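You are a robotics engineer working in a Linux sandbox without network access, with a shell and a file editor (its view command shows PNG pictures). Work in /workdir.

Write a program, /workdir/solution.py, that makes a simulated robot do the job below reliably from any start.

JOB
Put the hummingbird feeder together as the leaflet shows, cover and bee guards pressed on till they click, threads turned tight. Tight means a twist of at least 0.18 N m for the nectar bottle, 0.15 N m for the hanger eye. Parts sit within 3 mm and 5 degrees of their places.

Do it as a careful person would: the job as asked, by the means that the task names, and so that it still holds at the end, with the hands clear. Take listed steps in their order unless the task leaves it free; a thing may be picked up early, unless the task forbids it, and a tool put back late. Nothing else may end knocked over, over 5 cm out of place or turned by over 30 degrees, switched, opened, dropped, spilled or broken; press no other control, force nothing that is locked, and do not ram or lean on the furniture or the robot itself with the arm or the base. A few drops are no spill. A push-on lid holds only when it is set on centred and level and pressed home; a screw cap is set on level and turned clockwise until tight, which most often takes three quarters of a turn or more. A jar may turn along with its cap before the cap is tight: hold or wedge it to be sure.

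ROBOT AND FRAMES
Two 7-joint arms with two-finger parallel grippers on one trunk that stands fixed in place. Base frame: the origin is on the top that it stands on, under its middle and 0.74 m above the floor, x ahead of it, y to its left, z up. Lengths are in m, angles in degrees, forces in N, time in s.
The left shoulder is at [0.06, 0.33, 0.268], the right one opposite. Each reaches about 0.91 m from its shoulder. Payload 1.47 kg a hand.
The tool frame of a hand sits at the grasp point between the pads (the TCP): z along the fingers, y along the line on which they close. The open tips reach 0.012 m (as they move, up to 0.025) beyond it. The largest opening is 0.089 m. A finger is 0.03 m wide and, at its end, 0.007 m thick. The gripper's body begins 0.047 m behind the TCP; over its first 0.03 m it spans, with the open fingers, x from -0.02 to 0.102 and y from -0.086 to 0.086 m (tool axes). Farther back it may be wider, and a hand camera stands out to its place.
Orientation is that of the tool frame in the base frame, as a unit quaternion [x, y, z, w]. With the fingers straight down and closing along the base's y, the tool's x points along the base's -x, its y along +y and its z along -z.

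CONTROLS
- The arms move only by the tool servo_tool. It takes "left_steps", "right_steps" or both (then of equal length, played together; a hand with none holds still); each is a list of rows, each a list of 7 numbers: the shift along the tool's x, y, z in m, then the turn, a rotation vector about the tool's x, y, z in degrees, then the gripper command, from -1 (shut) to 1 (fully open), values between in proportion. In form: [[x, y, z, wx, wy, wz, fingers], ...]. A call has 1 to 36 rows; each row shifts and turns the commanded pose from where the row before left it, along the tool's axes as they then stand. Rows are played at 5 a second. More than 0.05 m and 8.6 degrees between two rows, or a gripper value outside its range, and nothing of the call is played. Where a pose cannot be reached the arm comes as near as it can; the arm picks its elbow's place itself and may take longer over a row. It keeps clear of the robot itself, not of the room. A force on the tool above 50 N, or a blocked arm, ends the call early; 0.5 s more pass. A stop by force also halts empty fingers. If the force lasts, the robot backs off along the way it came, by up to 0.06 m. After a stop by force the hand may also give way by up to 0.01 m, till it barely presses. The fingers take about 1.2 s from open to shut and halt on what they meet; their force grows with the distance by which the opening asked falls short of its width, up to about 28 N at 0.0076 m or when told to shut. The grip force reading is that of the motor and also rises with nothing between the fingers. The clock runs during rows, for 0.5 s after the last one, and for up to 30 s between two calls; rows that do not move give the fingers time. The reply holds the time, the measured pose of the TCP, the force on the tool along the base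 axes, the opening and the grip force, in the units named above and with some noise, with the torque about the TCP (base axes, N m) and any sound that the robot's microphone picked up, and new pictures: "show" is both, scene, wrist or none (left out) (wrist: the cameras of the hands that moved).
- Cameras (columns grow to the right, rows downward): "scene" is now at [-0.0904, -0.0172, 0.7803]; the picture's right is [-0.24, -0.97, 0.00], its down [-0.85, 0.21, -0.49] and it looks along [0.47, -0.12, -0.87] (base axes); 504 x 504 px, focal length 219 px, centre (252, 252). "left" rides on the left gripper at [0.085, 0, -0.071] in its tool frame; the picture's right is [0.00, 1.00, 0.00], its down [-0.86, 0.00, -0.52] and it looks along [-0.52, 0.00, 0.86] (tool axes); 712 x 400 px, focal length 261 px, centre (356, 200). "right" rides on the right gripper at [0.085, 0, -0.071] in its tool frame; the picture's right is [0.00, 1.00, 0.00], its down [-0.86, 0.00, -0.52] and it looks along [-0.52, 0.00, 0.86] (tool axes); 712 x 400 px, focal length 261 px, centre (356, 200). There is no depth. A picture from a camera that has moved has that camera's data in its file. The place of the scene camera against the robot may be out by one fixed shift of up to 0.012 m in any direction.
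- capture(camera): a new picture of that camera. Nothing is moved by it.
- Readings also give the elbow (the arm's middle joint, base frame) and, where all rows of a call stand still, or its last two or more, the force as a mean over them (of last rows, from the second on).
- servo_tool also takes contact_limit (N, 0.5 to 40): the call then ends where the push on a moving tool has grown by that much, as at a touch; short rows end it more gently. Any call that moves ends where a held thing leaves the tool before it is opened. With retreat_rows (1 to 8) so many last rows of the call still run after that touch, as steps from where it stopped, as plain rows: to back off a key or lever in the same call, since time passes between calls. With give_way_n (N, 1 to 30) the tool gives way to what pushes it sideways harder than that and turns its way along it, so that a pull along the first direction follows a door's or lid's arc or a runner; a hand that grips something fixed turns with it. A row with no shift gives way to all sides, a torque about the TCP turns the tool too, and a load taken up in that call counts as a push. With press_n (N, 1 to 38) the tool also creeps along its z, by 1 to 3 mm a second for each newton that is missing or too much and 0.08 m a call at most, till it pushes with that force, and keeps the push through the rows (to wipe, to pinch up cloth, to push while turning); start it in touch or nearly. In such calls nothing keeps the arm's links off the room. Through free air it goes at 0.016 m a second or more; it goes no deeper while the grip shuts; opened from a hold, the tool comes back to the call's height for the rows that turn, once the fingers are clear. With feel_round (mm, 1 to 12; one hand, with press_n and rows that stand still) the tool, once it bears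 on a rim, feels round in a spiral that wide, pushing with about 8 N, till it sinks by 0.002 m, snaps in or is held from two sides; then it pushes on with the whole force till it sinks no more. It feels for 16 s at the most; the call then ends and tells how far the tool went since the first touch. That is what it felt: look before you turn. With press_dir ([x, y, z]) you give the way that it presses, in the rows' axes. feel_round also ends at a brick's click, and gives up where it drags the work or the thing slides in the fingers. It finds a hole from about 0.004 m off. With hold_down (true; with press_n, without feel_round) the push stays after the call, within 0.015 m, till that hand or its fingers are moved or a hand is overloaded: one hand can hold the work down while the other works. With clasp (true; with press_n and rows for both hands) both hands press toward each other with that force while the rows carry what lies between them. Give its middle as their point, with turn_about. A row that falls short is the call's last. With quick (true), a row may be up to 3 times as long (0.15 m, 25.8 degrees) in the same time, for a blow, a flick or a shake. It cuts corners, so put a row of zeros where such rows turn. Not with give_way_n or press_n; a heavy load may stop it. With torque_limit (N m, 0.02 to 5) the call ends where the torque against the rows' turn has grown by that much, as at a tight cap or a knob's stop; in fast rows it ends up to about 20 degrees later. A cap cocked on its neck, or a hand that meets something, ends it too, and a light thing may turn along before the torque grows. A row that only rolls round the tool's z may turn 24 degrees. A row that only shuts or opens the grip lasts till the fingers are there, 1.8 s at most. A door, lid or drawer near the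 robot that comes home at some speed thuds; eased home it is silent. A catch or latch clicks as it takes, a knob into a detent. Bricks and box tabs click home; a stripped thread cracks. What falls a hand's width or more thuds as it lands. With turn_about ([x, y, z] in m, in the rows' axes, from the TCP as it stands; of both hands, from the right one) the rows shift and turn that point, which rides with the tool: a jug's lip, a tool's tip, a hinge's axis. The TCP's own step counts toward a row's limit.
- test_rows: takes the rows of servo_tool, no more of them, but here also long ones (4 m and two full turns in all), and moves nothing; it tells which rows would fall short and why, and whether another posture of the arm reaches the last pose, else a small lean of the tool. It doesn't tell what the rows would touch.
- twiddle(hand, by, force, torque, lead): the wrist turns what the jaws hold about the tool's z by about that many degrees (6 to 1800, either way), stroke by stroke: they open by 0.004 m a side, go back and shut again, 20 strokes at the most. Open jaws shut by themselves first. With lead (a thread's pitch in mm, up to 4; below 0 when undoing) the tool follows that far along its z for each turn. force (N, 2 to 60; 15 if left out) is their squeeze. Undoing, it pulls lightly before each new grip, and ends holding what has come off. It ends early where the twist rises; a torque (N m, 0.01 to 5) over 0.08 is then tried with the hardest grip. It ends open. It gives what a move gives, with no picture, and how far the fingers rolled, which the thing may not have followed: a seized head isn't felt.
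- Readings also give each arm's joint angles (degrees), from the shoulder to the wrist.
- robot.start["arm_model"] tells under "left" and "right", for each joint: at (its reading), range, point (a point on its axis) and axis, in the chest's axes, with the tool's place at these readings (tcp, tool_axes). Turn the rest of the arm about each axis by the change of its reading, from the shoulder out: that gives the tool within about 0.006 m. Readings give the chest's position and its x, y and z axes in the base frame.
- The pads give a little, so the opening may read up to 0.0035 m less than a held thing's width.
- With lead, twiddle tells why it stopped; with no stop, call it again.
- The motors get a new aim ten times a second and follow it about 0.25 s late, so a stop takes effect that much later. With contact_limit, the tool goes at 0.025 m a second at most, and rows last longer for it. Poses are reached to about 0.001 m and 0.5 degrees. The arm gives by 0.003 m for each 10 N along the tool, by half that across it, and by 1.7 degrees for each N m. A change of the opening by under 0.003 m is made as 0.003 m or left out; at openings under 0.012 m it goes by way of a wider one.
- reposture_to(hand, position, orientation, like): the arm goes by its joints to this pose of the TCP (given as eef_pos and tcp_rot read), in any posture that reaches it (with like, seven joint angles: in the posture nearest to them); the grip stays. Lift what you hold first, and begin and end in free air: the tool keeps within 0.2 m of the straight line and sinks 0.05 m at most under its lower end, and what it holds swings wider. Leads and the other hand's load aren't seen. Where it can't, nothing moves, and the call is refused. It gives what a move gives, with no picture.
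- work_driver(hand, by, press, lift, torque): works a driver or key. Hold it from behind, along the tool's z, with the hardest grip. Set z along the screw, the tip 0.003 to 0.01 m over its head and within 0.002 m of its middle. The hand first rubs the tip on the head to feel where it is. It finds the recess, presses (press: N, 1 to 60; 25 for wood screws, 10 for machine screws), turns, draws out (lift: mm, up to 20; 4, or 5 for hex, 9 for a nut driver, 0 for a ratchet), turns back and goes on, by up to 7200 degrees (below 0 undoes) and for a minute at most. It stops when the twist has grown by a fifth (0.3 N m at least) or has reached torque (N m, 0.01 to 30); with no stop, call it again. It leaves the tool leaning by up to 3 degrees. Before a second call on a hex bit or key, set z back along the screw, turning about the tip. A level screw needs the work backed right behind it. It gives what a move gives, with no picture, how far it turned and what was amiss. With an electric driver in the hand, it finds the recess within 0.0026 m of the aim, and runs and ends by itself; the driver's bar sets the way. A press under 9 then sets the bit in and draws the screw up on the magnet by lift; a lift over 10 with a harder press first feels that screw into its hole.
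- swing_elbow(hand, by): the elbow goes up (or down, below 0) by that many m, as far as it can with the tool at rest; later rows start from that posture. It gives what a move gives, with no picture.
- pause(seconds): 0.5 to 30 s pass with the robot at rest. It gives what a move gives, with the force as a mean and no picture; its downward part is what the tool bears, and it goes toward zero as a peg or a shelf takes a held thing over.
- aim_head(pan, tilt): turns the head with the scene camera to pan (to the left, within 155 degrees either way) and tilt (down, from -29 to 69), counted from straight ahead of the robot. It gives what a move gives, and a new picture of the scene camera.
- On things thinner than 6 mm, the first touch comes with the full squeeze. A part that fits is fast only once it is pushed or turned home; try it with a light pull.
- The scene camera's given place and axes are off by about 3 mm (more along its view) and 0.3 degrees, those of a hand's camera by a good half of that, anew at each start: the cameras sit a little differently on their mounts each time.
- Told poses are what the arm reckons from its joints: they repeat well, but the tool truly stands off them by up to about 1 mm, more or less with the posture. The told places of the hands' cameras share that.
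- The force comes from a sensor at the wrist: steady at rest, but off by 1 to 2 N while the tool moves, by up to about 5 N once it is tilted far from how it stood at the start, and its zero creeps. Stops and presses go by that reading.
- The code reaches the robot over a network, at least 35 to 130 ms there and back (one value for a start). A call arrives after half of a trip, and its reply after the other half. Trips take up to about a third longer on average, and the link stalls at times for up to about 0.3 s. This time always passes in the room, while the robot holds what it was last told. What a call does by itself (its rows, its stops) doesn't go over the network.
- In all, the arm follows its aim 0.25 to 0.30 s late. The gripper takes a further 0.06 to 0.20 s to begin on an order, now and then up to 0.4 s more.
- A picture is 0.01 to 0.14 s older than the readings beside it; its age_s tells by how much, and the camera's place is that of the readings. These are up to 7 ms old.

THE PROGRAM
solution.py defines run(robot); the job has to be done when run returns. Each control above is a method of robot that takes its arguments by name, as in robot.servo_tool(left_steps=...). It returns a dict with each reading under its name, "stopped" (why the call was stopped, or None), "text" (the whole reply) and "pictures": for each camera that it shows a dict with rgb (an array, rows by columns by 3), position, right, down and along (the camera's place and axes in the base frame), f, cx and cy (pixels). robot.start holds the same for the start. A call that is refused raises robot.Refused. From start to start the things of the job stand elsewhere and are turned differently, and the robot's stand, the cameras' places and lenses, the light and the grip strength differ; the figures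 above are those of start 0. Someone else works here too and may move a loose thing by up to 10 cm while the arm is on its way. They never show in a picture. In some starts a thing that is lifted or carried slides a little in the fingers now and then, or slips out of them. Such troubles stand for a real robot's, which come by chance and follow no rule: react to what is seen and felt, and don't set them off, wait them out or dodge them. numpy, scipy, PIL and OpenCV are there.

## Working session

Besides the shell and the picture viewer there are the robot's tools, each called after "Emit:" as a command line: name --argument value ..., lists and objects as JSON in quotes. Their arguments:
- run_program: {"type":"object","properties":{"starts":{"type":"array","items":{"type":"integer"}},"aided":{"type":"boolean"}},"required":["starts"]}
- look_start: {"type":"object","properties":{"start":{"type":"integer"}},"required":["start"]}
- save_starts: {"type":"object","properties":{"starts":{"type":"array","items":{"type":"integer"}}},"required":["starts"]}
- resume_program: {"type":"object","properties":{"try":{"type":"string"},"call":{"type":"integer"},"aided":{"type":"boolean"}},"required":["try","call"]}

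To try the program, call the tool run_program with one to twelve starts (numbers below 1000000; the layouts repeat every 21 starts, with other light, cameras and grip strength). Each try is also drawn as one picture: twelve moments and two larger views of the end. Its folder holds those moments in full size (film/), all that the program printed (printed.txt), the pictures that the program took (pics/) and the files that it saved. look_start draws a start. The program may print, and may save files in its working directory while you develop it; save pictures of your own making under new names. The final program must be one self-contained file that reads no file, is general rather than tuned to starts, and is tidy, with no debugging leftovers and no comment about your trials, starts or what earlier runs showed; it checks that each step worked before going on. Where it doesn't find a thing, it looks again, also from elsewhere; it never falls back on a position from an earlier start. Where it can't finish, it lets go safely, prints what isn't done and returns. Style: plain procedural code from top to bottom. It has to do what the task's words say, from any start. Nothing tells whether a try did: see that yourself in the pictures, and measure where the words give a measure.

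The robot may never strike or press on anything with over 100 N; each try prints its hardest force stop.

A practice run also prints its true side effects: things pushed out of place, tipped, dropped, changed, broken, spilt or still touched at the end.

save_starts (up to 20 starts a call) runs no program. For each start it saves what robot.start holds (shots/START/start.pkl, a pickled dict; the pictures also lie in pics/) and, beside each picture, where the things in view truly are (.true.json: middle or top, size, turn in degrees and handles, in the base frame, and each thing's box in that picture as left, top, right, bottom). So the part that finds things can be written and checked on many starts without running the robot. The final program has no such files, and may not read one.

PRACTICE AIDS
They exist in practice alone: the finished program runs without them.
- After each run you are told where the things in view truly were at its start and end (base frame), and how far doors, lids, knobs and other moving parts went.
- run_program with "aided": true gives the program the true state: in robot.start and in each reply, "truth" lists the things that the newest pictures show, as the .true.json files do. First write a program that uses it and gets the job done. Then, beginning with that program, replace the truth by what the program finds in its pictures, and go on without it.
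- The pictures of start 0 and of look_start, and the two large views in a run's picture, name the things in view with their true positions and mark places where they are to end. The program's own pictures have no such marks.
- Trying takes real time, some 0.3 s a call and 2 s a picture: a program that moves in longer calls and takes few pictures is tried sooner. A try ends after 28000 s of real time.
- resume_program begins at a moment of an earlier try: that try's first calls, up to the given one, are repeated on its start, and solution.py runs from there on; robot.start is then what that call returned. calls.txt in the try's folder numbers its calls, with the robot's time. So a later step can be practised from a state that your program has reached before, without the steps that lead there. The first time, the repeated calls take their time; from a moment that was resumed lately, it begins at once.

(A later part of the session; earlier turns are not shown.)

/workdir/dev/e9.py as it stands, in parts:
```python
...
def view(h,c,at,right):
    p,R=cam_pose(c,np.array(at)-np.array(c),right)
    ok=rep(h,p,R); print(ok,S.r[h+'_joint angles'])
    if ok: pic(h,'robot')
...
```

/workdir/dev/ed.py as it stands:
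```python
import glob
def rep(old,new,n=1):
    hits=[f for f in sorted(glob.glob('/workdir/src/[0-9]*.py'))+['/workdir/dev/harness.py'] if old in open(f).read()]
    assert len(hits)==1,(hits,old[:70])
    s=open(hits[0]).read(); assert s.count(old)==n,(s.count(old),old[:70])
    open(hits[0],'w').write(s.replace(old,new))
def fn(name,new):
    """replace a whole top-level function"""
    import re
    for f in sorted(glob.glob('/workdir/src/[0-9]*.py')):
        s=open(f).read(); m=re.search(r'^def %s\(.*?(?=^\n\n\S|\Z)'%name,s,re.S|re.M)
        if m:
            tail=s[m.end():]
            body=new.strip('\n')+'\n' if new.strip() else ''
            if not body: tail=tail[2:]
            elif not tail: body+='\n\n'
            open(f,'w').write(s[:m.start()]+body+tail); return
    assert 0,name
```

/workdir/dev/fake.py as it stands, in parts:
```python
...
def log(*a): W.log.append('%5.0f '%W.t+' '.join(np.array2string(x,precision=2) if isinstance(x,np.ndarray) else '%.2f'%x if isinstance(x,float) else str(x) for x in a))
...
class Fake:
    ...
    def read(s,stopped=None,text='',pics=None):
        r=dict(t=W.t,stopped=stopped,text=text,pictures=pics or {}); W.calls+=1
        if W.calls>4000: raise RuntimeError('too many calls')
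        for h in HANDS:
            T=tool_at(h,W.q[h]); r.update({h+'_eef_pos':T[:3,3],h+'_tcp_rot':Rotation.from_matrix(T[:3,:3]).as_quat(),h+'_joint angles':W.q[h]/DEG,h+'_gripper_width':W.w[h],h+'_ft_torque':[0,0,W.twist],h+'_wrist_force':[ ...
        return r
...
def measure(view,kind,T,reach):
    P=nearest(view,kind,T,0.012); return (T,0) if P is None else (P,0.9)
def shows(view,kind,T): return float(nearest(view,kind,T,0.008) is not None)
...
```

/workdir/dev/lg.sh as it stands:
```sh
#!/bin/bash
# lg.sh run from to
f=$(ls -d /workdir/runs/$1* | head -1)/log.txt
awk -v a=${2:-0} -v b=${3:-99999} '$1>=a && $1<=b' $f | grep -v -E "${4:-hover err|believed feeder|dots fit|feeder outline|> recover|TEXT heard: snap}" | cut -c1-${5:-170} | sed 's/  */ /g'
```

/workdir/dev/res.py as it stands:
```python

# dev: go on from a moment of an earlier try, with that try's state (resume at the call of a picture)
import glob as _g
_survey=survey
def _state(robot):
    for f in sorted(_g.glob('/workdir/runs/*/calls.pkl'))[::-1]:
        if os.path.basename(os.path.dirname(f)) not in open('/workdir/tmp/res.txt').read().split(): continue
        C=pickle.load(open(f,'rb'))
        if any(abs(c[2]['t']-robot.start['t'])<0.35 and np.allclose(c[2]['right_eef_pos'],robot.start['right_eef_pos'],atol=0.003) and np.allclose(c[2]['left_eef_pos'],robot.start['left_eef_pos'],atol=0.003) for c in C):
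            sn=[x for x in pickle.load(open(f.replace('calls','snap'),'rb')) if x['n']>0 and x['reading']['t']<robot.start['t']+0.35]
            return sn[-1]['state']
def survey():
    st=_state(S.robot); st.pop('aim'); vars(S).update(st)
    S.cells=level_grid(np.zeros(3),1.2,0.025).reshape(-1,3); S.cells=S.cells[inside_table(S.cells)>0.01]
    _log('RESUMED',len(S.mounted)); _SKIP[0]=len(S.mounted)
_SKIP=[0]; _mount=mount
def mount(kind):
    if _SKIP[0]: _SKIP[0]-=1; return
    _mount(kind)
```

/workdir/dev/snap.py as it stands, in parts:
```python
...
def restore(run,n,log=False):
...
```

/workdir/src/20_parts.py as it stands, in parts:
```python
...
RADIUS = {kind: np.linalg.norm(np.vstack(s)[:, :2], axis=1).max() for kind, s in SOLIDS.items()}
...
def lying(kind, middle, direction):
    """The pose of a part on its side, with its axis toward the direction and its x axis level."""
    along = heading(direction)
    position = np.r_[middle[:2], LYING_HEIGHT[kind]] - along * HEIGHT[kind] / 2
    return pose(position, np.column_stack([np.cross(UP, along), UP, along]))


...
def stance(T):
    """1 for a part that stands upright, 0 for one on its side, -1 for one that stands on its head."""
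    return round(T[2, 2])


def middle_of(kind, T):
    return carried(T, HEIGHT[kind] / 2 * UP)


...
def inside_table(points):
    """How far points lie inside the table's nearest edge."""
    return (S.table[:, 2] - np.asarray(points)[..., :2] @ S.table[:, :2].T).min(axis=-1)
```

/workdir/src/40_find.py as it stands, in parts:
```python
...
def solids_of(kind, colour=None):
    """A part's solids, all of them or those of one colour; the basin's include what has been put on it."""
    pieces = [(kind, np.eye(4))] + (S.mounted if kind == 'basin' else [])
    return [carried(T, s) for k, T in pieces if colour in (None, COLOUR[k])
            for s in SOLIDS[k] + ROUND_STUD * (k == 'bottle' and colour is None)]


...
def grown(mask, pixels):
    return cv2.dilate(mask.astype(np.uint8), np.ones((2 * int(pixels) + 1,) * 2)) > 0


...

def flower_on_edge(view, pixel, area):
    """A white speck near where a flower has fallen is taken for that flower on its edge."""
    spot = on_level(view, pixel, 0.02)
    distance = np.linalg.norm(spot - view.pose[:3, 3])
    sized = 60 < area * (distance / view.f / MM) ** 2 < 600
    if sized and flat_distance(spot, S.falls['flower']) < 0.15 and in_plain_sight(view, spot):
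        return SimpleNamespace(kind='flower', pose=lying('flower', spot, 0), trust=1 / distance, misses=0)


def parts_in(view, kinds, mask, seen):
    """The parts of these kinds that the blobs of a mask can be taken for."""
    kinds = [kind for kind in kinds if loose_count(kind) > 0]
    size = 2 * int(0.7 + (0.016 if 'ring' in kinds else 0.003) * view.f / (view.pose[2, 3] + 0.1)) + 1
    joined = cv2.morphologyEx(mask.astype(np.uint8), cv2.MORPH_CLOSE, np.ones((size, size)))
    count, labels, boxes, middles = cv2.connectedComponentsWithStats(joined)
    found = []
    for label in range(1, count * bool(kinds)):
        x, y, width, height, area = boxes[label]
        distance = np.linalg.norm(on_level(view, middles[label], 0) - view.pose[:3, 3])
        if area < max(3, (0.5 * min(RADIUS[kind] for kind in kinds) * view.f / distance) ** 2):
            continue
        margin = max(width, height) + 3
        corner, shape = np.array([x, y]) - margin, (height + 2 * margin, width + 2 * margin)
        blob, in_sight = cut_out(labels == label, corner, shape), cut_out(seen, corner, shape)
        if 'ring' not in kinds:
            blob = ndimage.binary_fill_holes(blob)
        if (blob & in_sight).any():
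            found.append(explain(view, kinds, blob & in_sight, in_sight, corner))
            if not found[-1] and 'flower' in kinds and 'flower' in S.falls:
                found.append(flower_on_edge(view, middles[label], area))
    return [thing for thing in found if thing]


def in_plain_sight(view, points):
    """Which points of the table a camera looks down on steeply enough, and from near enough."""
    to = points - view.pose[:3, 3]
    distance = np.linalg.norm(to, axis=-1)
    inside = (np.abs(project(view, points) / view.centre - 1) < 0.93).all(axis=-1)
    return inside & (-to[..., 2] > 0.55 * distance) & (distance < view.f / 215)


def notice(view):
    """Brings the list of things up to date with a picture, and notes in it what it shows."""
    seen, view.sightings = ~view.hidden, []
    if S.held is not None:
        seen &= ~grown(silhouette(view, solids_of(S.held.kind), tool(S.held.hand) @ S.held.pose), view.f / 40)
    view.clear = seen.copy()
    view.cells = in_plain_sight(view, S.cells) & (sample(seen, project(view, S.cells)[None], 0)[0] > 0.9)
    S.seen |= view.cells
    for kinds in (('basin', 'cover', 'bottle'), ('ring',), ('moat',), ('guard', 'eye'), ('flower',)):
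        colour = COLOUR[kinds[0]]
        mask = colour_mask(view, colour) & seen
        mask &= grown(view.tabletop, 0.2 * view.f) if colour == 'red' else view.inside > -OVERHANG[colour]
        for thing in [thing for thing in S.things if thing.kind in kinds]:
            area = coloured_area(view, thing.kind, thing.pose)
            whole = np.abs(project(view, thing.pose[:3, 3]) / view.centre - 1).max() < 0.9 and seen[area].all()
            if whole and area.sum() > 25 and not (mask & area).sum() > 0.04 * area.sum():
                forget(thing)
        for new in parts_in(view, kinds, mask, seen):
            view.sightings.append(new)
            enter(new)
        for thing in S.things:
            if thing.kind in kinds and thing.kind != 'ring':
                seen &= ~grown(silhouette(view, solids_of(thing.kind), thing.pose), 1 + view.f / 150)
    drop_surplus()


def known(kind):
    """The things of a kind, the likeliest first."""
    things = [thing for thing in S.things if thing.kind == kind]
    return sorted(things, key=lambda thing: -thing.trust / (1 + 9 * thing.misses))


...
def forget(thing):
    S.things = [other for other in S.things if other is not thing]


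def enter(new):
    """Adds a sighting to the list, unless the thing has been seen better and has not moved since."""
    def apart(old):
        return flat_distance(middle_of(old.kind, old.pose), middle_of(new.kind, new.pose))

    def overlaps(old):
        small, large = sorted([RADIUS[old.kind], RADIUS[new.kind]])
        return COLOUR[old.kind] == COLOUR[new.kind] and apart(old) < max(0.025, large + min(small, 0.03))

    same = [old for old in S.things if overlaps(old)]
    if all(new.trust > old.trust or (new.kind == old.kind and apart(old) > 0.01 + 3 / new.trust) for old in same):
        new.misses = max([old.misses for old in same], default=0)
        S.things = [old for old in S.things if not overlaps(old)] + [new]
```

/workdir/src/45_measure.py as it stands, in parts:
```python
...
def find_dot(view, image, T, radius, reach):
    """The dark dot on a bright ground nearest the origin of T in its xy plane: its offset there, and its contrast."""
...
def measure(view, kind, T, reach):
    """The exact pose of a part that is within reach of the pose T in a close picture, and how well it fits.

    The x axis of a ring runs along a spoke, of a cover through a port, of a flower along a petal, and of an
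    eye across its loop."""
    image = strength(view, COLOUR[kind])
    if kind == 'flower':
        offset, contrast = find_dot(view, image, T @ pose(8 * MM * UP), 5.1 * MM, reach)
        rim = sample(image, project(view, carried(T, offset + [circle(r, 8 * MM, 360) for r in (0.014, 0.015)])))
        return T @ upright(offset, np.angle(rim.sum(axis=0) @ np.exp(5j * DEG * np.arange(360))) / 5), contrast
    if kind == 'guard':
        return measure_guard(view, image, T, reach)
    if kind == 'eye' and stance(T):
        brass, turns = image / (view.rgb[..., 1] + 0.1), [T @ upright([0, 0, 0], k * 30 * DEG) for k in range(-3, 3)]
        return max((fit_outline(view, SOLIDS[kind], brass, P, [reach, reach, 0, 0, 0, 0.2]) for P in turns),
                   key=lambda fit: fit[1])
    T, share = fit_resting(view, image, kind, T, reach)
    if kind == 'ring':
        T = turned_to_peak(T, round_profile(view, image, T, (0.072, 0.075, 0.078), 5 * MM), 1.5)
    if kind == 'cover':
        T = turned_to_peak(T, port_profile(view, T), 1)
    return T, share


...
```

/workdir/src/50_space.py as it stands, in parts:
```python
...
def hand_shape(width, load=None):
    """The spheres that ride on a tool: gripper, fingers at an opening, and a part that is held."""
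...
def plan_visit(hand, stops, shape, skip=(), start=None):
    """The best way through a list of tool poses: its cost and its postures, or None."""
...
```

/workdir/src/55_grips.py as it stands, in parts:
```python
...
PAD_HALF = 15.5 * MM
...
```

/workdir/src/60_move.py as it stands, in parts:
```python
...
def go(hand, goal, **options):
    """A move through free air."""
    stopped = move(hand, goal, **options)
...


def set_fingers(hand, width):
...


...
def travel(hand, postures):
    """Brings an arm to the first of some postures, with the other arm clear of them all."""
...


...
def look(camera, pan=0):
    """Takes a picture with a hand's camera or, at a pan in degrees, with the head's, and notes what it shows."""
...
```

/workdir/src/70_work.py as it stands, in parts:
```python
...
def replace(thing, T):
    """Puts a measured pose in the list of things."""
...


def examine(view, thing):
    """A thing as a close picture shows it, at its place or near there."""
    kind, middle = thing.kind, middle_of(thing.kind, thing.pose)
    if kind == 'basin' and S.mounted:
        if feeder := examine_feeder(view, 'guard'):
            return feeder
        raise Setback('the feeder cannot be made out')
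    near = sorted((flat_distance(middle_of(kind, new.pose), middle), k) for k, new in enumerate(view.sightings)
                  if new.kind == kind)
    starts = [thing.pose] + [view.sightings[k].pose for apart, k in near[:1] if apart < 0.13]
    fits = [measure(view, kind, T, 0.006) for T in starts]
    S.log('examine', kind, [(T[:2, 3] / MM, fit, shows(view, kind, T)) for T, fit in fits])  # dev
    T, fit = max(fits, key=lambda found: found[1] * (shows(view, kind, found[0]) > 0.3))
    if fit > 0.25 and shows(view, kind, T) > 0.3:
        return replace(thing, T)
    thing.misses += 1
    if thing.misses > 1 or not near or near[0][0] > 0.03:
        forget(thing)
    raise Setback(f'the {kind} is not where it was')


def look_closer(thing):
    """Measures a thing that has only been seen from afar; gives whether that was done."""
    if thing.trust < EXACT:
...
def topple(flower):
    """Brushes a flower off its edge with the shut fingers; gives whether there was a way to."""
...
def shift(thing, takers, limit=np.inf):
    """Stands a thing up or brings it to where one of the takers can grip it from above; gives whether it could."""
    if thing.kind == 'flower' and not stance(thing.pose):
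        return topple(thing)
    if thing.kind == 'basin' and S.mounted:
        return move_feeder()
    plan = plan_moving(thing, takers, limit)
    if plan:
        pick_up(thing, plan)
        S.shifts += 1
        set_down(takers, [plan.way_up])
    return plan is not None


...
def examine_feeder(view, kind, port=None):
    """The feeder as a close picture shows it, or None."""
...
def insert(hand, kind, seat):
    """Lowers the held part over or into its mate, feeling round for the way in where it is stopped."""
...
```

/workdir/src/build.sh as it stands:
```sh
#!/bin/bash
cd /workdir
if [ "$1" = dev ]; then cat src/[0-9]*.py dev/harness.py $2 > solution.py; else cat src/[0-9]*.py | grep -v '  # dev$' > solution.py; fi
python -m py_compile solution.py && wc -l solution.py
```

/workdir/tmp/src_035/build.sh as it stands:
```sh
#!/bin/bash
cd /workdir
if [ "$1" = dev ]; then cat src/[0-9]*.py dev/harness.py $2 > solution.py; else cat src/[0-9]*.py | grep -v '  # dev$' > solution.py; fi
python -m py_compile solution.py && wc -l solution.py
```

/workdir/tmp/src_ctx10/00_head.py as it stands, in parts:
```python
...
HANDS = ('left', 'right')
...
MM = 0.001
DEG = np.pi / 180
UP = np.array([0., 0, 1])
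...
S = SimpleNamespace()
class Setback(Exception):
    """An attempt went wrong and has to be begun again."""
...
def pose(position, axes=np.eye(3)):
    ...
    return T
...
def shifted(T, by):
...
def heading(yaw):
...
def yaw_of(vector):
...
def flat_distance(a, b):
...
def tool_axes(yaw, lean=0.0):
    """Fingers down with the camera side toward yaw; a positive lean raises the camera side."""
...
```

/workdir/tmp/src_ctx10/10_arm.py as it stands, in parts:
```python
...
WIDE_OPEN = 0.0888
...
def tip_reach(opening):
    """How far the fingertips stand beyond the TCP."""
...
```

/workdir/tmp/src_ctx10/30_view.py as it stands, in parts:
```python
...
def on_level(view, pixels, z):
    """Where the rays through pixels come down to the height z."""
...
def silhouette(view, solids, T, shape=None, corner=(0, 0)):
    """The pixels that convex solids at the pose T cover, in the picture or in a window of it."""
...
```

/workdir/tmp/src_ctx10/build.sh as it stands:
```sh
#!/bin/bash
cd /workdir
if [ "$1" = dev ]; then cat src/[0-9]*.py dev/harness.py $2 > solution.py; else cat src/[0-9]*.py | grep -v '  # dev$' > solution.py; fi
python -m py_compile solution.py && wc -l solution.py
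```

```bash
cd /workdir; dev/lg.sh 044_start186 80 900 'hover err|believed|dots fit|feeder outline|> recover|TEXT heard: snap|home at|click|shows|slide|WIDTH|mount |put_on|touch|pressed|follow' 160 | head -24; sed -n '/^def posts/,/^def plan_visit/p' src/50_space.py;  sed -n '/^def plan_visit/,/^def hops/p' src/50_space.py | head -60; grep -h "examine flower" runs/0[34]*/log.txt | sed 's/.*examine flower//' | tr -d '()' | awk '{gsub(/\[[^]]*\]/,""); m=$1>$3?$1:$3; printf "%.1f\n", m}' | sort | uniq -c
```

```text
 88.8 c59 p17 > pick_up cover [0.28,0.03] right lean 0 cost 0.0473 [51.2,-5.2,6.2,133.8,0.7,51.4,-69.]
 96.3 c64 p18 examine cover (([282.3,27.] 1 0.972) ([282.3,27.] 1 0.972))
 102.6 c67 p18 gripped cover w 48.9 tcp [283.,27.,48.6] F 27.1
 107.1 c70 p18 INJECT cover [478.7,-110.,154.8] [8.6,-12.9,1.9]
 112.3 c73 p18 SETBACK the cover slipped
 115.2 c76 p18 NEW flower [534.,-49.,4.] tilt 0
 115.2 c76 p18 NEW cover [489.,-127.,36.] tilt 17
 115.2 c76 p19 > search cover
 192.6 c150 p50 SETBACK the cover is nowhere to be seen
 194.6 c153 p51 > search cover
 272.3 c227 p82 SETBACK the cover is nowhere to be seen
 274.3 c230 p83 > search cover
 352.4 c304 p114 SETBACK the cover is nowhere to be seen
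 354.4 c307 p115 > search cover
 436.3 c381 p146 SETBACK the cover is nowhere to be seen
 438.4 c384 p147 > search cover
 514.3 c457 p178 SETBACK the cover is nowhere to be seen
 514.3 c457 p178 END cpu 43.9
def posts(skip=()):
    """The things on the table as upright cylinders (x, y, radius, top)."""
    found = [np.array([9., 9, 0, 0])]
    for thing in S.things:
        kind, T = thing.kind, thing.pose
        if any(thing is other for other in skip):
            continue
        if not stance(T):
            found += [np.r_[carried(T, z * UP)[:2], RADIUS[kind], 2 * LYING_HEIGHT[kind]]
                      for z in np.linspace(0.1, 0.9, 5) * HEIGHT[kind]]
            continue
        for piece, place in [(kind, np.eye(4))] + (S.mounted if kind == 'basin' else []):
            x, y, z = (T @ place)[:3, 3]
            found.append(np.array([x, y, RADIUS[piece], z + HEIGHT[piece]]))
    return np.array(found)


def sphere_gaps(centres, radii, spheres):
    """The least gap between each set of spheres (n, m) and some other spheres."""
    a, b = centres.astype(np.float32), spheres[:, :3].astype(np.float32)
    squared = (a ** 2).sum(axis=-1)[..., None] - 2 * a @ b.T + (b ** 2).sum(axis=-1)
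    return ((np.sqrt(np.maximum(squared, 0)) - spheres[:, 3].astype(np.float32)).min(axis=-1) - radii).min(axis=-1)


def wall_gaps(points):
    """How far points are from the walls that may stand by the table's ends, and from the window behind the leaflet."""
    inside = S.table[:, 2] - points[..., :2] @ S.table[:, :2].T
    back = 1 + 2 * np.argmin(S.table[1::2, 2] - S.table[1::2, :2] @ S.leaflet[:2, 3])
    off_sill = np.maximum(np.abs(points[..., 2] - SILL_HEIGHT) - 0.03, 0)
    sill = np.hypot(np.maximum(inside[..., back] - 0.022, 0), off_sill)
    return np.minimum(sill, (inside + np.roll([0.02, 0.05, 0.35, 0.05], back)).min(axis=-1))


def gaps_of(hand, q, shape, skip=(), travelling=False, others=None):
    """How much room each posture (row) leaves to each sort of obstacle (column), beyond the safety margins."""
    centres, radii, link = arm_spheres(hand, q, shape)
    moving, lower, outer, on_tool = link > 0, link > 2, link > 3, link == 7
    off_body = 0.025 if travelling else 0.005
    faces = leaflet_faces(S.leaflet)
    leaflet = (centres[:, moving] @ faces[:, :3].T + faces[:, 3]).max(axis=-1) - radii[moving] - 0.015
    above = centres[..., 2] - radii
    floor = above - TRAVEL_FLOOR if travelling else np.where(radii > 0.01, above - 0.004, 20 * (above + 0.0015))
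    x, y, radius, top = posts(skip).T
    beside = np.maximum(np.hypot(centres[:, lower, :1] - x, centres[:, lower, 1:2] - y) - radius, 0)
    things = np.hypot(beside, np.maximum(centres[:, lower, 2:] - top, 0)) - travelling * (0.015 + 0.15 * top)
    own_base = flat_distance(FIXED_SPHERES[:, :2], SHOULDER[hand][:2]) < 0.1
    upper_arm = np.linalg.norm(centres[:, on_tool, None] - centres[:, None, link < 3], axis=-1) - radii[link < 3]
    gaps = [(wall_gaps(centres[:, moving]) - radii[moving]).min(axis=1), leaflet.min(axis=1), floor.min(axis=1),
            (things.min(axis=-1) - radii[lower]).min(axis=1),
            (upper_arm.min(axis=-1) - radii[on_tool]).min(axis=1) - 0.005 - off_body,
            sphere_gaps(centres[:, moving], radii[moving], FIXED_SPHERES[~own_base]) - off_body,
            sphere_gaps(centres[:, outer], radii[outer], FIXED_SPHERES[own_base]) - off_body]
    return np.column_stack(gaps + ([] if others is None else [sphere_gaps(centres, radii, others) - 0.03]))


def clearance(hand, q, shape, skip=(), travelling=False):
    """The least room that each posture leaves; below zero it must not be taken."""
    return gaps_of(hand, q, shape, skip, travelling).min(axis=1)


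def strain(q):
    """How awkward postures are: near a joint's stop, stretched out, or twisted out of the upright plane."""
    room = np.minimum(q - JOINT_MIN, JOINT_MAX - q).min(axis=-1)
    return (np.where((room < 6 * DEG) | (q[..., 3] < 34 * DEG), np.inf, 0) + 3 * np.maximum(0.35 - room, 0)
            + 2 * np.maximum(1.0 - q[..., 3], 0) + 3 * np.maximum(0.35 - np.abs(q[..., 5]), 0)
            + (0.3 * np.sin(q[..., [2, 4]]) ** 2 + 0.2 * np.abs(q[..., [2, 4]])).sum(axis=-1))


def poses_between(A, B, step, turn):
    """Evenly spaced poses after A up to B."""
    rotation = Rotation.from_matrix(A[:3, :3].T @ B[:3, :3]).as_rotvec()
    n = int(max(np.linalg.norm(B[:3, 3] - A[:3, 3]) / step, np.linalg.norm(rotation) / turn) - 1e-6) + 1
    return [pose(A[:3, 3] + share * (B - A)[:3, 3], A[:3, :3] @ Rotation.from_rotvec(share * rotation).as_matrix())
            for share in np.arange(1, n + 1) / n]


def track(hand, q, stops):
    """The postures (n, steps, 7) that postures q at the first stop pass through as the tool visits the others."""
    passed = [q]
    for A, B in zip(stops, stops[1:]):
        for T in poses_between(A, B, 0.06, 31 * DEG):
            passed.append(steered(hand, passed[-1], T))
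    return np.stack(passed, axis=1)


def plan_visit(hand, stops, shape, skip=(), start=None):
def plan_visit(hand, stops, shape, skip=(), start=None):
    """The best way through a list of tool poses: its cost and its postures, or None."""
    if np.linalg.norm(np.array(stops)[:, :3, 3] - SHOULDER[hand], axis=1).max() > 0.93:
        return None
    if start is None:
        family = postures_for(hand, stops[0])
        family = family[np.argsort(strain(family))][:(strain(family) < 4).sum()]
        elbows = np.round(link_frames(hand, family)[0][:, 3] / 0.06) if len(family) else np.zeros((0, 3))
        arrivals = family[np.sort(np.unique(elbows, axis=0, return_index=True)[1])[:6]]
    else:
        arrivals = start[None]
    if not len(arrivals):
        return None
    ways = track(hand, arrivals, stops)
    costs = strain(ways[:, start is not None:]).max(axis=1)
    for k in np.argsort(costs)[:np.isfinite(costs).sum()]:
        room = gaps_of(hand, ways[k], shape, skip)
        if start is not None:
            room = room[1:] - np.minimum(room[0], 0)
        if room.min() >= 0:
            least = min(room.min(), room[:, 4:].min() - 0.012)
            tightness = np.interp(least, [-0.012, 0, 0.008, 0.027], [2.2, 1.6, 0.6, 0])
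            return SimpleNamespace(hand=hand, stops=stops, postures=ways[k], cost=costs[k] + tightness)
    return None


def upright_postures(hand):
    """Postures all round the shoulder with the arm in an upright plane and the fingers down."""
    found = []
    for reach in (0.2, 0.28, 0.37, 0.48, 0.6):
        for z in (0.12, 0.18, 0.26, 0.36, 0.47):
            family = postures_for(hand, pose(SHOULDER[hand] * [1, 1, 0] + [reach, 0, z], tool_axes(0)))
            family = family[(np.abs(family[:, [0, 2, 4, 6]]).max(axis=1) < 0.02) & np.isfinite(strain(family))]
            found += [q + np.eye(7)[0] * swing * DEG for q in family[:1] for swing in range(-168, 169, 14)]
    return np.array(found)


def with_rolls(postures, rolls):
    return np.vstack([np.column_stack([postures[:, :6], np.full(len(postures), roll)]) for roll in rolls])


def joint_line(a, b, step=0.04):
    return np.linspace(a, b, 2 + int(np.abs((b - a) * JOINT_WEIGHT).max() / step))


def along_path(path, step):
    return np.vstack([path[0]] + [joint_line(a, b, step)[1:] for a, b in zip(path, path[1:])])


def way_tester(hand, ends, headroom=None, berth=0.0):
    """A function that tells how far the even motion between two postures is free, and whether all of it is.

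    The wrist has to stay off the first joint's axis. With a headroom, the load has to stay over the table and may
    rise only by so much above the higher end; with a berth, it keeps so far from the table's edge and the feeder.
    Near the two ends of a journey the way may be as tight as it is there."""
    shape, others = shape_now(hand), standing_spheres(OTHER[hand], joints(OTHER[hand]))

    def gaps(q):
        P, R = link_frames(hand, q)
        room = [gaps_of(hand, q, shape, travelling=True, others=others), flat_distance(P[:, 5], SHOULDER[hand]) - 0.11]
     17 0.0
      5 0.1
      2 0.2
      1 0.3
      3 0.4
     12 0.6
    134 0.7
    179 0.8
     47 0.9
```

```bash
cd /workdir; python - <<'E'
import sys; sys.path.insert(0,'dev')
from ed import *
fn('flower_on_edge','''def flower_on_edge(view, blob, seen, corner):
    """A white bar of a flower's size, or a speck near where a flower has fallen, is taken for one on its edge."""
    points = on_level(view, np.argwhere(blob)[:, ::-1] + corner, 0.024)
    spot = points.mean(axis=0)
    distance = np.linalg.norm(spot - view.pose[:3, 3])
    _, sides, angle = cv2.minAreaRect((points[:, :2] / MM).astype(np.float32))
    width, length = np.sort(sides) + distance / view.f / MM
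    bar = 5 < width < 14 and 22 < length < 38 and distance < 0.3 and seen[grown(blob, 2)].all()
    speck = 70 < width * length < 800 and flat_distance(spot, S.falls['flower']) < 0.15
    if (bar or speck) and in_plain_sight(view, spot):
        T = lying('flower', spot, (angle + 90 * (sides[0] > sides[1])) * DEG)
        return SimpleNamespace(kind='flower', pose=T, trust=(view.f if bar else 1) / distance, misses=0)
''')
rep("found.append(flower_on_edge(view, middles[label], area))","found.append(flower_on_edge(view, blob, in_sight, corner))")
rep("""                seen &= ~grown(silhouette(view, solids_of(thing.kind), thing.pose), 1 + view.f / 150)
""","""                seen &= ~grown(silhouette(view, solids_of(thing.kind), thing.pose), 1 + view.f / 150)
        for kind in [kind for kind in kinds if kind in S.falls and not known(kind)]:
            S.things += parts_in(view, [kind], mask & seen, seen)
""")
rep('''    """Brings the list of things up to date with a picture, and notes in it what it shows."""''','''    """Brings the list of things up to date with a picture, and notes in it what it shows.

    A part that has fallen may lie against another one of its colour, and is also sought in what that leaves over."""''')
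rep("""    same = [old for old in S.things if overlaps(old)]
    if all(new.trust > old.trust or (new.kind == old.kind and apart(old) > 0.01 + 3 / new.trust) for old in same):
""","""    def has_moved(old):
        return (new.kind, stance(new.pose)) == (old.kind, stance(old.pose)) and apart(old) > 0.01 + 3 / new.trust

    same = [old for old in S.things if overlaps(old)]
    if all(new.trust > old.trust or has_moved(old) for old in same):
""")
rep("""    if kind == 'flower':
        offset, contrast = find_dot(view, image, T @ pose(8 * MM * UP), 5.1 * MM, reach)""","""    if kind == 'flower' and not stance(T):
        return T, 0.5
    if kind == 'flower':
        offset, contrast = find_dot(view, image, T @ pose(8 * MM * UP), 5.1 * MM, reach)""")
fn('examine','''def examine(view, thing):
    """A thing as a close picture shows it, at its place or near there; one that has fallen askew gets a brush."""
    def apart(T):
        return flat_distance(middle_of(kind, T), middle_of(kind, thing.pose))

    kind = thing.kind
    if kind == 'basin' and S.mounted:
        if feeder := examine_feeder(view, 'guard'):
            return feeder
        raise Setback('the feeder cannot be made out')
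    near = sorted((new.pose for new in view.sightings if new.kind == kind and apart(new.pose) < 0.13), key=apart)[:1]
    fits = [measure(view, kind, T, 0.006) for T in [thing.pose] + near]
    S.log('examine', kind, [(T[:2, 3] / MM, fit, shows(view, kind, T)) for T, fit in fits])  # dev
    fits = [(T, fit) for T, fit in fits if fit > 0.25 and shows(view, kind, T) > 0.3]
    if fits:
        return replace(thing, max(fits, key=lambda found: found[1] - 3 * apart(found[0]))[0])
    thing.misses += 1
    if kind in S.falls and thing.misses > 1 and shows(view, kind, thing.pose) > 0.5:
        brush(thing)
    if thing.misses > 1 or not near or apart(near[0]) > 0.03:
        forget(thing)
    raise Setback(f'the {kind} is not where it was')
''')
fn('topple','''def brush(thing):
    """Brushes a part off its edge, or off what it leans on, with the shut fingers; gives whether there was a way to."""
    kind, middle, plans = thing.kind, middle_of(thing.kind, thing.pose) * [1, 1, 0], []
    on_edge = kind == 'flower' and not stance(thing.pose)
    for hand, yaw, lean in product(HANDS, np.arange(0, 360, 45) * DEG, (0, 30 * DEG)):
        turn = S.random.integers(2) * np.pi + S.random.uniform(-1, 1) * (0.4 if on_edge else np.pi)
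        way, axes = heading(yaw_of(thing.pose[:3, 2]) + turn), tool_axes(yaw, lean)
        tips = middle + (0.021 if on_edge else 0.005 + PAD_HALF * np.sin(lean)) * UP - RADIUS[kind] * way
        start, end = (pose(tips + along * way - tip_reach(0) * axes[:, 2], axes) for along in (-0.028, 0.035))
        stops = [shifted(start, 0.08 * UP), start, end, shifted(end, 0.11 * UP)]
        plan = inside_table(middle + 0.08 * way) > RADIUS[kind] and plan_visit(hand, stops, hand_shape(0), [thing])
        if plan:
            plan.cost += lean + abs(way @ axes[:, 0]) / 2
            plans.append(plan)
    for plan in sorted(plans, key=preference)[:1]:
        travel(plan.hand, plan.postures)
        forget(thing)
        set_fingers(plan.hand, 0)
        for stop in plan.stops[1:]:
            go(plan.hand, stop, step=0.005, contact_limit=6)
        set_fingers(plan.hand, WIDE_OPEN)
        look(plan.hand)
    return bool(plans)
''')
rep("return topple(thing)","return brush(thing)")
E
grep -n "topple" src/*.py dev/harness.py dev/fake.py; sed -n '/^def tool_axes/,/^def /p;/^def yaw_of/,/^def /p' src/*.py; cat dev/harness.py | cut -c1-220
```

```text
def yaw_of(vector):
    return np.arctan2(vector[1], vector[0])


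def wrapped(angle, period=2 * np.pi):
def tool_axes(yaw, lean=0.0):
    """Fingers down with the camera side toward yaw; a positive lean raises the camera side."""
    return turn_about_axis(2, yaw) @ turn_about_axis(1, -lean) @ np.diag([1., -1, -1])


def circle(radius, z=0.0, n=24):


# ================================================================ development harness
import pickle, copy, time, traceback, os
_SHORT={'feeder basin':'basin','perch ring':'ring','feeder flower':'flower','ant moat':'moat','feeder cover':'cover','bee guard':'guard','nectar bottle':'bottle','hanger eye':'eye','leaflet':'leaflet'}
_LOG=open('log.txt','w'); _SNAP=[]; _TR={'list':[]}; _N={'pic':0,'call':0}
def _fmt(x):
    if isinstance(x,np.ndarray): return np.array2string(x,precision=1 if np.abs(x).max(initial=0)>9 else 2,suppress_small=True,max_line_width=200,separator=',').replace(' ','')
    if isinstance(x,(float,np.floating)): return '%.3g'%x if abs(x)<10 else '%.1f'%x
    if isinstance(x,(list,tuple)): return '('+' '.join(map(_fmt,x))+')'
    return str(x)
def _log(*a):
    print('%6.1f c%d p%d'%(S.reading['t'],_N['call'],_N['pic']),*map(_fmt,a),file=_LOG,flush=True)
def _near(kind,p):
    c=[t for t in _TR['list'] if _SHORT.get(t['name'])==kind]
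    return min(c,key=lambda t:np.linalg.norm(np.array(t['centre'])-p)) if c else None
def _check(what,x):
    if what in('gripped',): _log(what,x.kind,'w',opening(S.last_hand)/MM,'tcp',tool(S.last_hand)[:3,3]/MM,'F',S.reading[S.last_hand+'_grasp_force'])
    if what=='load':
        p=middle_of(x.kind,tool(x.hand)@x.pose); t=_near(x.kind,p)
        if t: _log('   true-believed load (tool axes)',(np.array(t['centre'])-p)@tool(x.hand)[:3,:3]/MM,'tilt',t.get('tilt'))
    if what=='feeder':
        t=_near('basin',x[:3,3]); c=_near('cover',x[:3,3])
        if t: _log('   true-believed feeder',(np.array(t['centre'])-x[:3,3])[:2]/MM, 'cover' ,c and (np.array(c['centre'])-x[:3,3])[:2]/MM, c and wrapped((c['yaw']+90)*DEG-yaw_of(x[:3,0]),FIFTH)/DEG)
    if what=='hover':
        h=S.held.hand; _log('hover err',((tool(h)@S.held.pose)-x)[:2,3]/MM)
S.log=_log; S.check=_check
_CALLS=[]; _KNOWN=[]
def _news():
    b=_near('basin',np.zeros(3))
    for t in _TR['list']:
        k=_SHORT.get(t['name']); p=np.array(t['centre'])
        if k is None or any(k==a and np.linalg.norm(p-q)<0.006 for a,q in _KNOWN): continue
        if S.held is not None and k==S.held.kind and np.linalg.norm(p-tool(S.held.hand)[:3,3])<0.12: continue
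        _KNOWN.append((k,p)); on=b is not None and k!='basin' and flat_distance(p,b['centre'])<0.05 and (t.get('tilt') or 0)<3
        if getattr(S,'begun',0) and not on: _log('NEW',k,p/MM,'tilt',t.get('tilt'))
class _Robot:
    def __init__(self,r): self.r=r; self.start=r.start; self.Refused=r.Refused
    def __getattr__(self,n):
        f=getattr(self.r,n)
        def call(**k):
            _N['call']+=1; out=f(**k)
            if out.get('truth') is not None and out.get('pictures'): _TR['list']=out['truth']; _news()
            if 'left_joint angles' in out: _CALLS.append((n,k,{a:b for a,b in out.items() if a not in('pictures','truth')}))
            if out.get('stopped') and 'as was asked' not in out['stopped'] and 'amount asked' not in out['stopped']: _log('STOP',n,out['stopped'])
            if S.held is not None and 'left_gripper_width' in out:
                w=out[S.held.hand+'_gripper_width']
                if abs(w-_N.get('w',w))>0.0008 and _N.get('id')==id(S.held): _log('WIDTH',n,_N['w']/MM,w/MM)
                _N['w']=w; _N['id']=id(S.held)
            for l in out.get('text','').split('\n'):
                if 'heard' in l or 'short' in l: _log('TEXT',l[:200])
            for cam,p in (out.get('pictures') or {}).items():
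                _N['pic']+=1; p['_n']=_N['pic']
                rd={a:b for a,b in (out if 't' in out and 'left_eef_pos' in out else S.reading).items() if a not in('pictures','text','truth')}
                st={a:copy.deepcopy(b) for a,b in vars(S).items() if a not in('robot','log','check','reading','upright','cells','random')}
                _SNAP.append(dict(n=_N['pic'],call=_N['call'],cam=cam,pic={a:b for a,b in p.items() if a!='rgb'},reading=rd,state=st,truth=out.get('truth')))
            return out
        return call
def _wrap(name,show):
    f=globals()[name]
    def g(*a,**k):
        _log('>',name,*show(*a,**k)); S.begun=getattr(S,'begun',0) or name=='mount'
        try: return f(*a,**k)
        except Setback as e:
            if not getattr(e,'told',0): _log('SETBACK',e); e.told=1; _SNAP.append(dict(n=-1,state={a:copy.deepcopy(b) for a,b in vars(S).items() if a not in('robot','log','check','upright','reading')},reading={a:b for a,
            raise
    globals()[name]=g
_wrap('pick_up',lambda t,p:(t.kind,t.pose[:2,3],p.hand,'lean',p.lean,'cost',p.cost,p.postures[0]/DEG))
_wrap('set_down',lambda t,e:(list(t),e)); _wrap('put_on',lambda:(S.held.kind,S.held.hand)); _wrap('search',lambda k:(k,)); _wrap('mount',lambda k:(k,'=========',[(t.kind[:2],*np.round(t.pose[:2,3]*100).astype(int).tolist
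_wrap('follow',lambda h,p:(h,len(p)-1,p[-1]/DEG))
_run=run
def run(robot):
    t0=time.process_time()
    try: _run(_Robot(robot))
    except Exception:
        print(traceback.format_exc()[-1500:]); print(traceback.format_exc(),file=_LOG)
    _log('END cpu',time.process_time()-t0); print('t',S.reading['t'],'calls',_N['call'],'pics',_N['pic'],'cpu %.0f'%(time.process_time()-t0))
    pickle.dump(_SNAP,open('snap.pkl','wb')); pickle.dump(_CALLS,open('calls.pkl','wb'))
```

```bash
cd /workdir; python - <<'E'
import sys; sys.path.insert(0,'dev')
from ed import *
rep("if kind in S.falls and thing.misses > 1 and shows(view, kind, thing.pose) > 0.5:","if kind in S.falls and S.setbacks > 1 and shows(view, kind, thing.pose) > 0.5:")
E
sed -i "s/^_wrap('follow'/_wrap('brush',lambda t:(t.kind,t.pose[:2,3],stance(t.pose))); _wrap('follow'/" dev/harness.py; src/build.sh dev; cd dev; cat > /tmp/a.py <<'E'
exec(open('snap.py').read())
for run,ns,kind,name in (('047_start192',(34,59,62,63,102,116,119,126,133,135,144),'flower','feeder flower'),('047_start197',(30,31,37,38,50,57,59),'flower','feeder flower'),('047_start194',range(19,34),'cover','feeder cover'),('044_start186',range(19,34),'cover','feeder cover')):
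    for n in ns:
        v=restore(run,n); notice(v)
        tr=[(np.round(np.array(t['centre'])*1000).tolist(),t['yaw']) for t in v.truth if t['name']==name and 10<t['tilt']<120]
        print(run,n,v.camera,tr,[(np.round(middle_of(t.kind,t.pose)/MM).tolist(),stance(t.pose),round(t.trust),round(yaw_of(t.pose[:3,2])/DEG)) for t in known(kind) if kind!='flower' or not stance(t.pose) or any(flat_distance(t.pose[:3,3],np.array(q[0])*MM)<0.04 for q in tr)])
E
python /tmp/a.py
```

```text
2452 solution.py
047_start192 34 right [([498.0, -169.0, 14.0], 129.0)] [([494.0, -167.0, 14.0], 0, 1100, 37)]
047_start192 59 right [([459.0, -662.0, 14.0], -29.0), ([498.0, -169.0, 14.0], 129.0)] [([494.0, -167.0, 14.0], 0, 1489, 42)]
047_start192 62 right [([458.0, -662.0, 14.0], -30.0), ([498.0, -169.0, 14.0], 129.0)] [([494.0, -166.0, 14.0], 0, 1727, 37)]
047_start192 63 right [([458.0, -662.0, 14.0], -30.0), ([498.0, -169.0, 14.0], 129.0)] [([494.0, -166.0, 14.0], 0, 1727, 37)]
047_start192 102 left [([458.0, -662.0, 14.0], -30.0), ([498.0, -169.0, 14.0], 129.0)] [([497.0, -174.0, 14.0], 0, 1739, 38), ([456.0, -666.0, 14.0], 0, 2, 0)]
047_start192 116 left [([498.0, -169.0, 14.0], 129.0)] [([497.0, -174.0, 14.0], 0, 1742, 40)]
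047_start192 119 left [([498.0, -169.0, 14.0], 129.0)] [([495.0, -175.0, 4.0], 1, 7, 0)]
047_start192 126 left [([498.0, -169.0, 14.0], 129.0)] [([498.0, -173.0, 14.0], 0, 1721, 37)]
047_start192 133 left [([498.0, -169.0, 14.0], 129.0)] [([494.0, -168.0, 14.0], 0, 1692, 31), ([429.0, -189.0, 14.0], 0, 1452, 166)]
047_start192 135 left [([502.0, -173.0, 14.0], 81.0)] [([499.0, -176.0, 14.0], 0, 1747, 176)]
047_start192 144 right [([502.0, -173.0, 14.0], 81.0)] [([498.0, -176.0, 14.0], 0, 1754, 171)]
047_start197 30 left [([791.0, 188.0, 14.0], -161.0)] [([794.0, 187.0, 14.0], 0, 1325, 104)]
047_start197 31 left [([791.0, 188.0, 14.0], -161.0)] [([793.0, 188.0, 14.0], 0, 5, 0)]
047_start197 37 left [([791.0, 188.0, 14.0], -161.0)] [([790.0, 187.0, 14.0], 0, 1116, 109)]
047_start197 38 left [([791.0, 188.0, 14.0], -161.0)] [([790.0, 187.0, 14.0], 0, 1116, 109)]
047_start197 50 left [([791.0, 188.0, 14.0], -161.0)] [([791.0, 188.0, 14.0], 0, 1112, 109)]
047_start197 57 left [([791.0, 188.0, 14.0], -161.0)] [([786.0, 186.0, 14.0], 0, 960, 103)]
047_start197 59 left [([791.0, 188.0, 14.0], -161.0)] [([788.0, 186.0, 14.0], 0, 4, 0)]
047_start194 19 right [([407.0, -65.0, 45.0], 112.0)] [([388.0, -73.0, 18.0], 1, 67, 0)]
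047_start194 20 scene [([407.0, -65.0, 45.0], 112.0)] []
047_start194 21 scene [([407.0, -65.0, 45.0], 112.0)] []
047_start194 22 scene [([407.0, -65.0, 45.0], 112.0)] []
047_start194 23 left [([407.0, -65.0, 45.0], 112.0)] [([404.0, -82.0, 18.0], 1, 72, 0)]
047_start194 24 scene [([407.0, -65.0, 45.0], 112.0)] []
047_start194 25 right [([407.0, -65.0, 45.0], 112.0)] []
047_start194 26 scene [([407.0, -65.0, 45.0], 112.0)] []
047_start194 27 left [([407.0, -65.0, 45.0], 112.0)] [([398.0, -82.0, 18.0], 1, 66, 0)]
047_start194 28 scene [([407.0, -65.0, 45.0], 112.0)] []
047_start194 29 right [([407.0, -65.0, 45.0], 112.0)] []
047_start194 30 scene [([407.0, -65.0, 45.0], 112.0)] []
047_start194 31 left [([407.0, -65.0, 45.0], 112.0)] [([398.0, -82.0, 18.0], 1, 65, 0)]
047_start194 32 scene [([407.0, -65.0, 45.0], 112.0)] []
047_start194 33 right [([407.0, -65.0, 45.0], 112.0)] [([395.0, -75.0, 18.0], 1, 89, 0)]
044_start186 19 right [([489.0, -127.0, 36.0], 11.0)] [([484.0, -128.0, 18.0], 1, 154, 0)]
044_start186 20 scene [([489.0, -127.0, 36.0], 11.0)] []
044_start186 21 scene [([489.0, -127.0, 36.0], 11.0)] []
044_start186 22 scene [([489.0, -127.0, 36.0], 11.0)] []
044_start186 23 right [([489.0, -127.0, 36.0], 11.0)] [([485.0, -126.0, 18.0], 1, 72, 0)]
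044_start186 24 scene [([489.0, -127.0, 36.0], 11.0)] []
044_start186 25 right [([489.0, -127.0, 36.0], 11.0)] []
044_start186 26 scene [([489.0, -127.0, 36.0], 11.0)] []
044_start186 27 left [([489.0, -127.0, 36.0], 11.0)] [([484.0, -131.0, 18.0], 1, 87, 0)]
044_start186 28 scene [([489.0, -127.0, 36.0], 11.0)] []
044_start186 29 right [([489.0, -127.0, 36.0], 11.0)] []
044_start186 30 scene [([489.0, -127.0, 36.0], 11.0)] []
044_start186 31 left [([489.0, -127.0, 36.0], 11.0)] [([484.0, -131.0, 18.0], 1, 88, 0)]
044_start186 32 scene [([489.0, -127.0, 36.0], 11.0)] []
044_start186 33 right [([489.0, -127.0, 36.0], 11.0)] []
```

```bash
cd /workdir; python - <<'E'
s=open('dev/res.py').read()
s=s.replace("""    _mount(kind)
""","""    if _LEFT[0]<=0: return
    _mount(kind); _LEFT[0]-=1
_LEFT=[int(open('/workdir/tmp/res_n.txt').read())]
""")
open('dev/res.py','w').write(s)
E
echo "044_start186 047_start194 047_start197 047_start192" > tmp/res.txt; echo 1 > tmp/res_n.txt; src/build.sh dev dev/res.py
```

```text
2473 solution.py
```

Emit:
resume_program --try "044_start186" --call 76 --aided true

```text
start 186: the program ran to its end; ended at 999 s after 753 calls; force stops 0; side effects: none; picture: runs/048_start186/film.png
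truly, at the start (base frame, m): feeder basin middle [0.392, -0.111, 0.017], turned -134.0 degrees; perch ring middle [0.504, -0.274, 0.006], turned -146.0 degrees; feeder flower middle [0.619, -0.408, 0.004], turned -133.0 degrees; feeder flower middle [0.663, -0.316, 0.004], turned 23.0 degrees; feeder flower middle [0.633, -0.159, 0.004], turned 64.0 degrees; feeder flower middle [0.524, -0.061, 0.004], turned -42.0 degrees; feeder flower middle [0.684, -0.242, 0.004], turned 18.0 degrees; ant moat middle [0.774, -0.264, 0.007], turned 32.0 degrees; feeder cover middle [0.283, 0.027, 0.018], turned 38.0 degrees; bee guard middle [0.338, 0.179, 0.007], turned -70.0 degrees; bee guard middle [0.444, 0.038, 0.007], turned 4.0 degrees; bee guard middle [0.482, -0.011, 0.007], turned 164.0 degrees; nectar bottle middle [0.183, 0.28, 0.026], turned 65.0 degrees; hanger eye middle [0.375, 0.227, 0.011], turned 167.0 degrees; leaflet middle [0.321, -0.519, 0.133], turned 150.0 degrees
truly, at the end (base frame, m): feeder basin middle [0.386, -0.111, 0.017], turned -134.0 degrees; perch ring middle [0.385, -0.111, 0.014], turned -141.0 degrees; feeder flower middle [0.619, -0.408, 0.004], turned -133.0 degrees; feeder flower middle [0.663, -0.316, 0.004], turned 23.0 degrees; feeder flower middle [0.633, -0.159, 0.004], turned 64.0 degrees; feeder flower middle [0.534, -0.049, 0.004], turned -54.0 degrees; feeder flower middle [0.684, -0.242, 0.004], turned 18.0 degrees; ant moat middle [0.774, -0.264, 0.007], turned 32.0 degrees; feeder cover middle [0.44, -0.128, 0.041], turned 9.0 degrees; bee guard middle [0.338, 0.179, 0.007], turned -70.0 degrees; bee guard middle [0.159, -0.101, 0.007], turned -54.0 degrees; bee guard middle [0.139, 0.13, 0.007], turned 78.0 degrees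; nectar bottle middle [0.183, 0.28, 0.026], turned 65.0 degrees; hanger eye middle [0.375, 0.227, 0.011], turned 167.0 degrees; leaflet middle [0.321, -0.519, 0.133], turned 150.0 degrees
Setback: the cover is not where it was.
Setback: the cover is not where it was.
Setback: the cover is not where it was.
Setback: the cover is nowhere to be seen.
Setback: the cover is nowhere to be seen.
Setback: the cover is nowhere to be seen.
Setback: the cover is nowhere to be seen.
Not done: cover, flower, flower, flower, flower, flower, guard, guard, guard, guard, guard, bottle, moat, eye
t 998.6 calls 753 pics 270 cpu 107
```

Emit:
resume_program --try "047_start194" --call 75 --aided true

```text
start 194: the program ran to its end; ended at 973 s after 747 calls; force stops 0; side effects: none; picture: runs/049_start194/film.png
truly, at the start (base frame, m): feeder basin middle [0.56, -0.054, 0.017], turned -71.0 degrees; perch ring middle [0.508, -0.335, 0.006], turned 142.0 degrees; feeder flower middle [0.802, -0.264, 0.004], turned -55.0 degrees; feeder flower middle [0.787, -0.344, 0.004], turned -92.0 degrees; feeder flower middle [0.688, -0.388, 0.004], turned 16.0 degrees; feeder flower middle [0.584, -0.215, 0.004], turned 49.0 degrees; feeder flower middle [0.681, -0.203, 0.004], turned 102.0 degrees; ant moat middle [0.783, -0.488, 0.007], turned 17.0 degrees; feeder cover middle [0.3, 0.027, 0.018], turned 140.0 degrees; bee guard middle [0.467, 0.084, 0.007], turned -89.0 degrees; bee guard middle [0.254, 0.152, 0.007], turned 21.0 degrees; bee guard middle [0.403, 0.063, 0.007], turned 138.0 degrees; bee guard middle [0.306, 0.233, 0.007], turned 16.0 degrees; nectar bottle middle [0.373, -0.139, 0.026], turned 49.0 degrees; hanger eye middle [0.232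, -0.153, 0.011], turned 93.0 degrees; leaflet middle [0.295, -0.525, 0.133], turned 148.0 degrees
truly, at the end (base frame, m): feeder basin middle [0.583, -0.052, 0.017], turned -73.0 degrees; perch ring middle [0.584, -0.052, 0.014], turned 171.0 degrees; feeder flower middle [0.802, -0.264, 0.004], turned -55.0 degrees; feeder flower middle [0.787, -0.344, 0.004], turned -92.0 degrees; feeder flower middle [0.688, -0.388, 0.004], turned 16.0 degrees; feeder flower middle [0.584, -0.215, 0.004], turned 49.0 degrees; feeder flower middle [0.681, -0.203, 0.004], turned 102.0 degrees; ant moat middle [0.783, -0.488, 0.007], turned 17.0 degrees; feeder cover middle [0.535, -0.093, 0.039], turned 158.0 degrees; bee guard middle [0.254, 0.152, 0.007], turned 21.0 degrees; bee guard middle [0.306, 0.233, 0.007], turned 16.0 degrees; bee guard middle [0.208, 0.221, 0.007], turned -135.0 degrees; nectar bottle middle [0.503, -0.25, 0.026], turned -41.0 degrees; hanger eye middle [0.232, -0.153, 0.011], turned 93.0 degrees
Setback: the cover is not where it was.
Setback: the cover is not where it was.
Setback: the cover is not where it was.
Setback: the cover is not where it was.
Setback: the cover is not where it was.
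Setback: the cover is nowhere to be seen.
Setback: the cover is nowhere to be seen.
Setback: the cover is nowhere to be seen.
Setback: the cover is nowhere to be seen.
Not done: cover, flower, flower, flower, flower, flower, guard, guard, guard, guard, guard, bottle, moat, eye
t 973.0 calls 747 pics 278 cpu 95
```

Emit:
resume_program --try "047_start197" --call 222 --aided true

```text
start 197: the program ran to its end; ended at 429 s after 66 calls; force stops 0; side effects: none; picture: runs/050_start197/film.png
truly, at the start (base frame, m): feeder basin middle [0.44, 0.153, 0.017], turned -171.0 degrees; perch ring middle [0.654, 0.11, 0.006], turned -105.0 degrees; feeder flower middle [0.626, 0.341, 0.004], turned -38.0 degrees; feeder flower middle [0.814, 0.214, 0.004], turned -112.0 degrees; feeder flower middle [0.535, 0.265, 0.004], turned 117.0 degrees; feeder flower middle [0.738, 0.3, 0.004], turned -36.0 degrees; feeder flower middle [0.34, 0.357, 0.004], turned 114.0 degrees; ant moat middle [0.864, 0.29, 0.007], turned 93.0 degrees; feeder cover middle [0.232, 0.192, 0.018], turned -3.0 degrees; bee guard middle [0.412, 0.261, 0.007], turned 141.0 degrees; bee guard middle [0.335, 0.304, 0.007], turned -169.0 degrees; nectar bottle middle [0.168, 0.009, 0.026], turned 6.0 degrees; hanger eye middle [0.294, -0.033, 0.011], turned -126.0 degrees; leaflet middle [0.579, -0.209, 0.133], turned 166.0 degrees
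truly, at the end (base frame, m): feeder basin middle [0.44, 0.152, 0.017], turned -172.0 degrees; perch ring middle [0.439, 0.151, 0.014], turned -67.0 degrees; feeder flower middle [0.395, 0.161, 0.042], turned -31.0 degrees; feeder flower middle [0.47, 0.117, 0.042], turned 113.0 degrees; feeder flower middle [0.435, 0.197, 0.042], turned 113.0 degrees; feeder flower middle [0.416, 0.112, 0.042], turned 5.0 degrees; feeder flower middle [0.482, 0.17, 0.042], turned 42.0 degrees; ant moat middle [0.864, 0.29, 0.007], turned 93.0 degrees; feeder cover middle [0.44, 0.152, 0.041], turned 5.0 degrees; bee guard middle [0.412, 0.261, 0.007], turned 141.0 degrees; bee guard middle [0.255, 0.365, 0.007], turned 97.0 degrees; bee guard middle [0.149, 0.088, 0.007], turned -116.0 degrees; bee guard middle [0.335, 0.304, 0.007], turned -169.0 degrees; nectar bottle middle [0.168, 0.009, 0.026], turned 6.0 degrees; hanger eye middle [0.294, -0.033, 0.011], turned -126.0 degrees; leaflet middle [0.579, -0.209, 0.133], turned 166.0 degrees
Setback: the left arm did not get through.
Not done: guard, guard, guard, guard, guard, bottle, moat, eye
t 428.7 calls 66 pics 7 cpu 6
```

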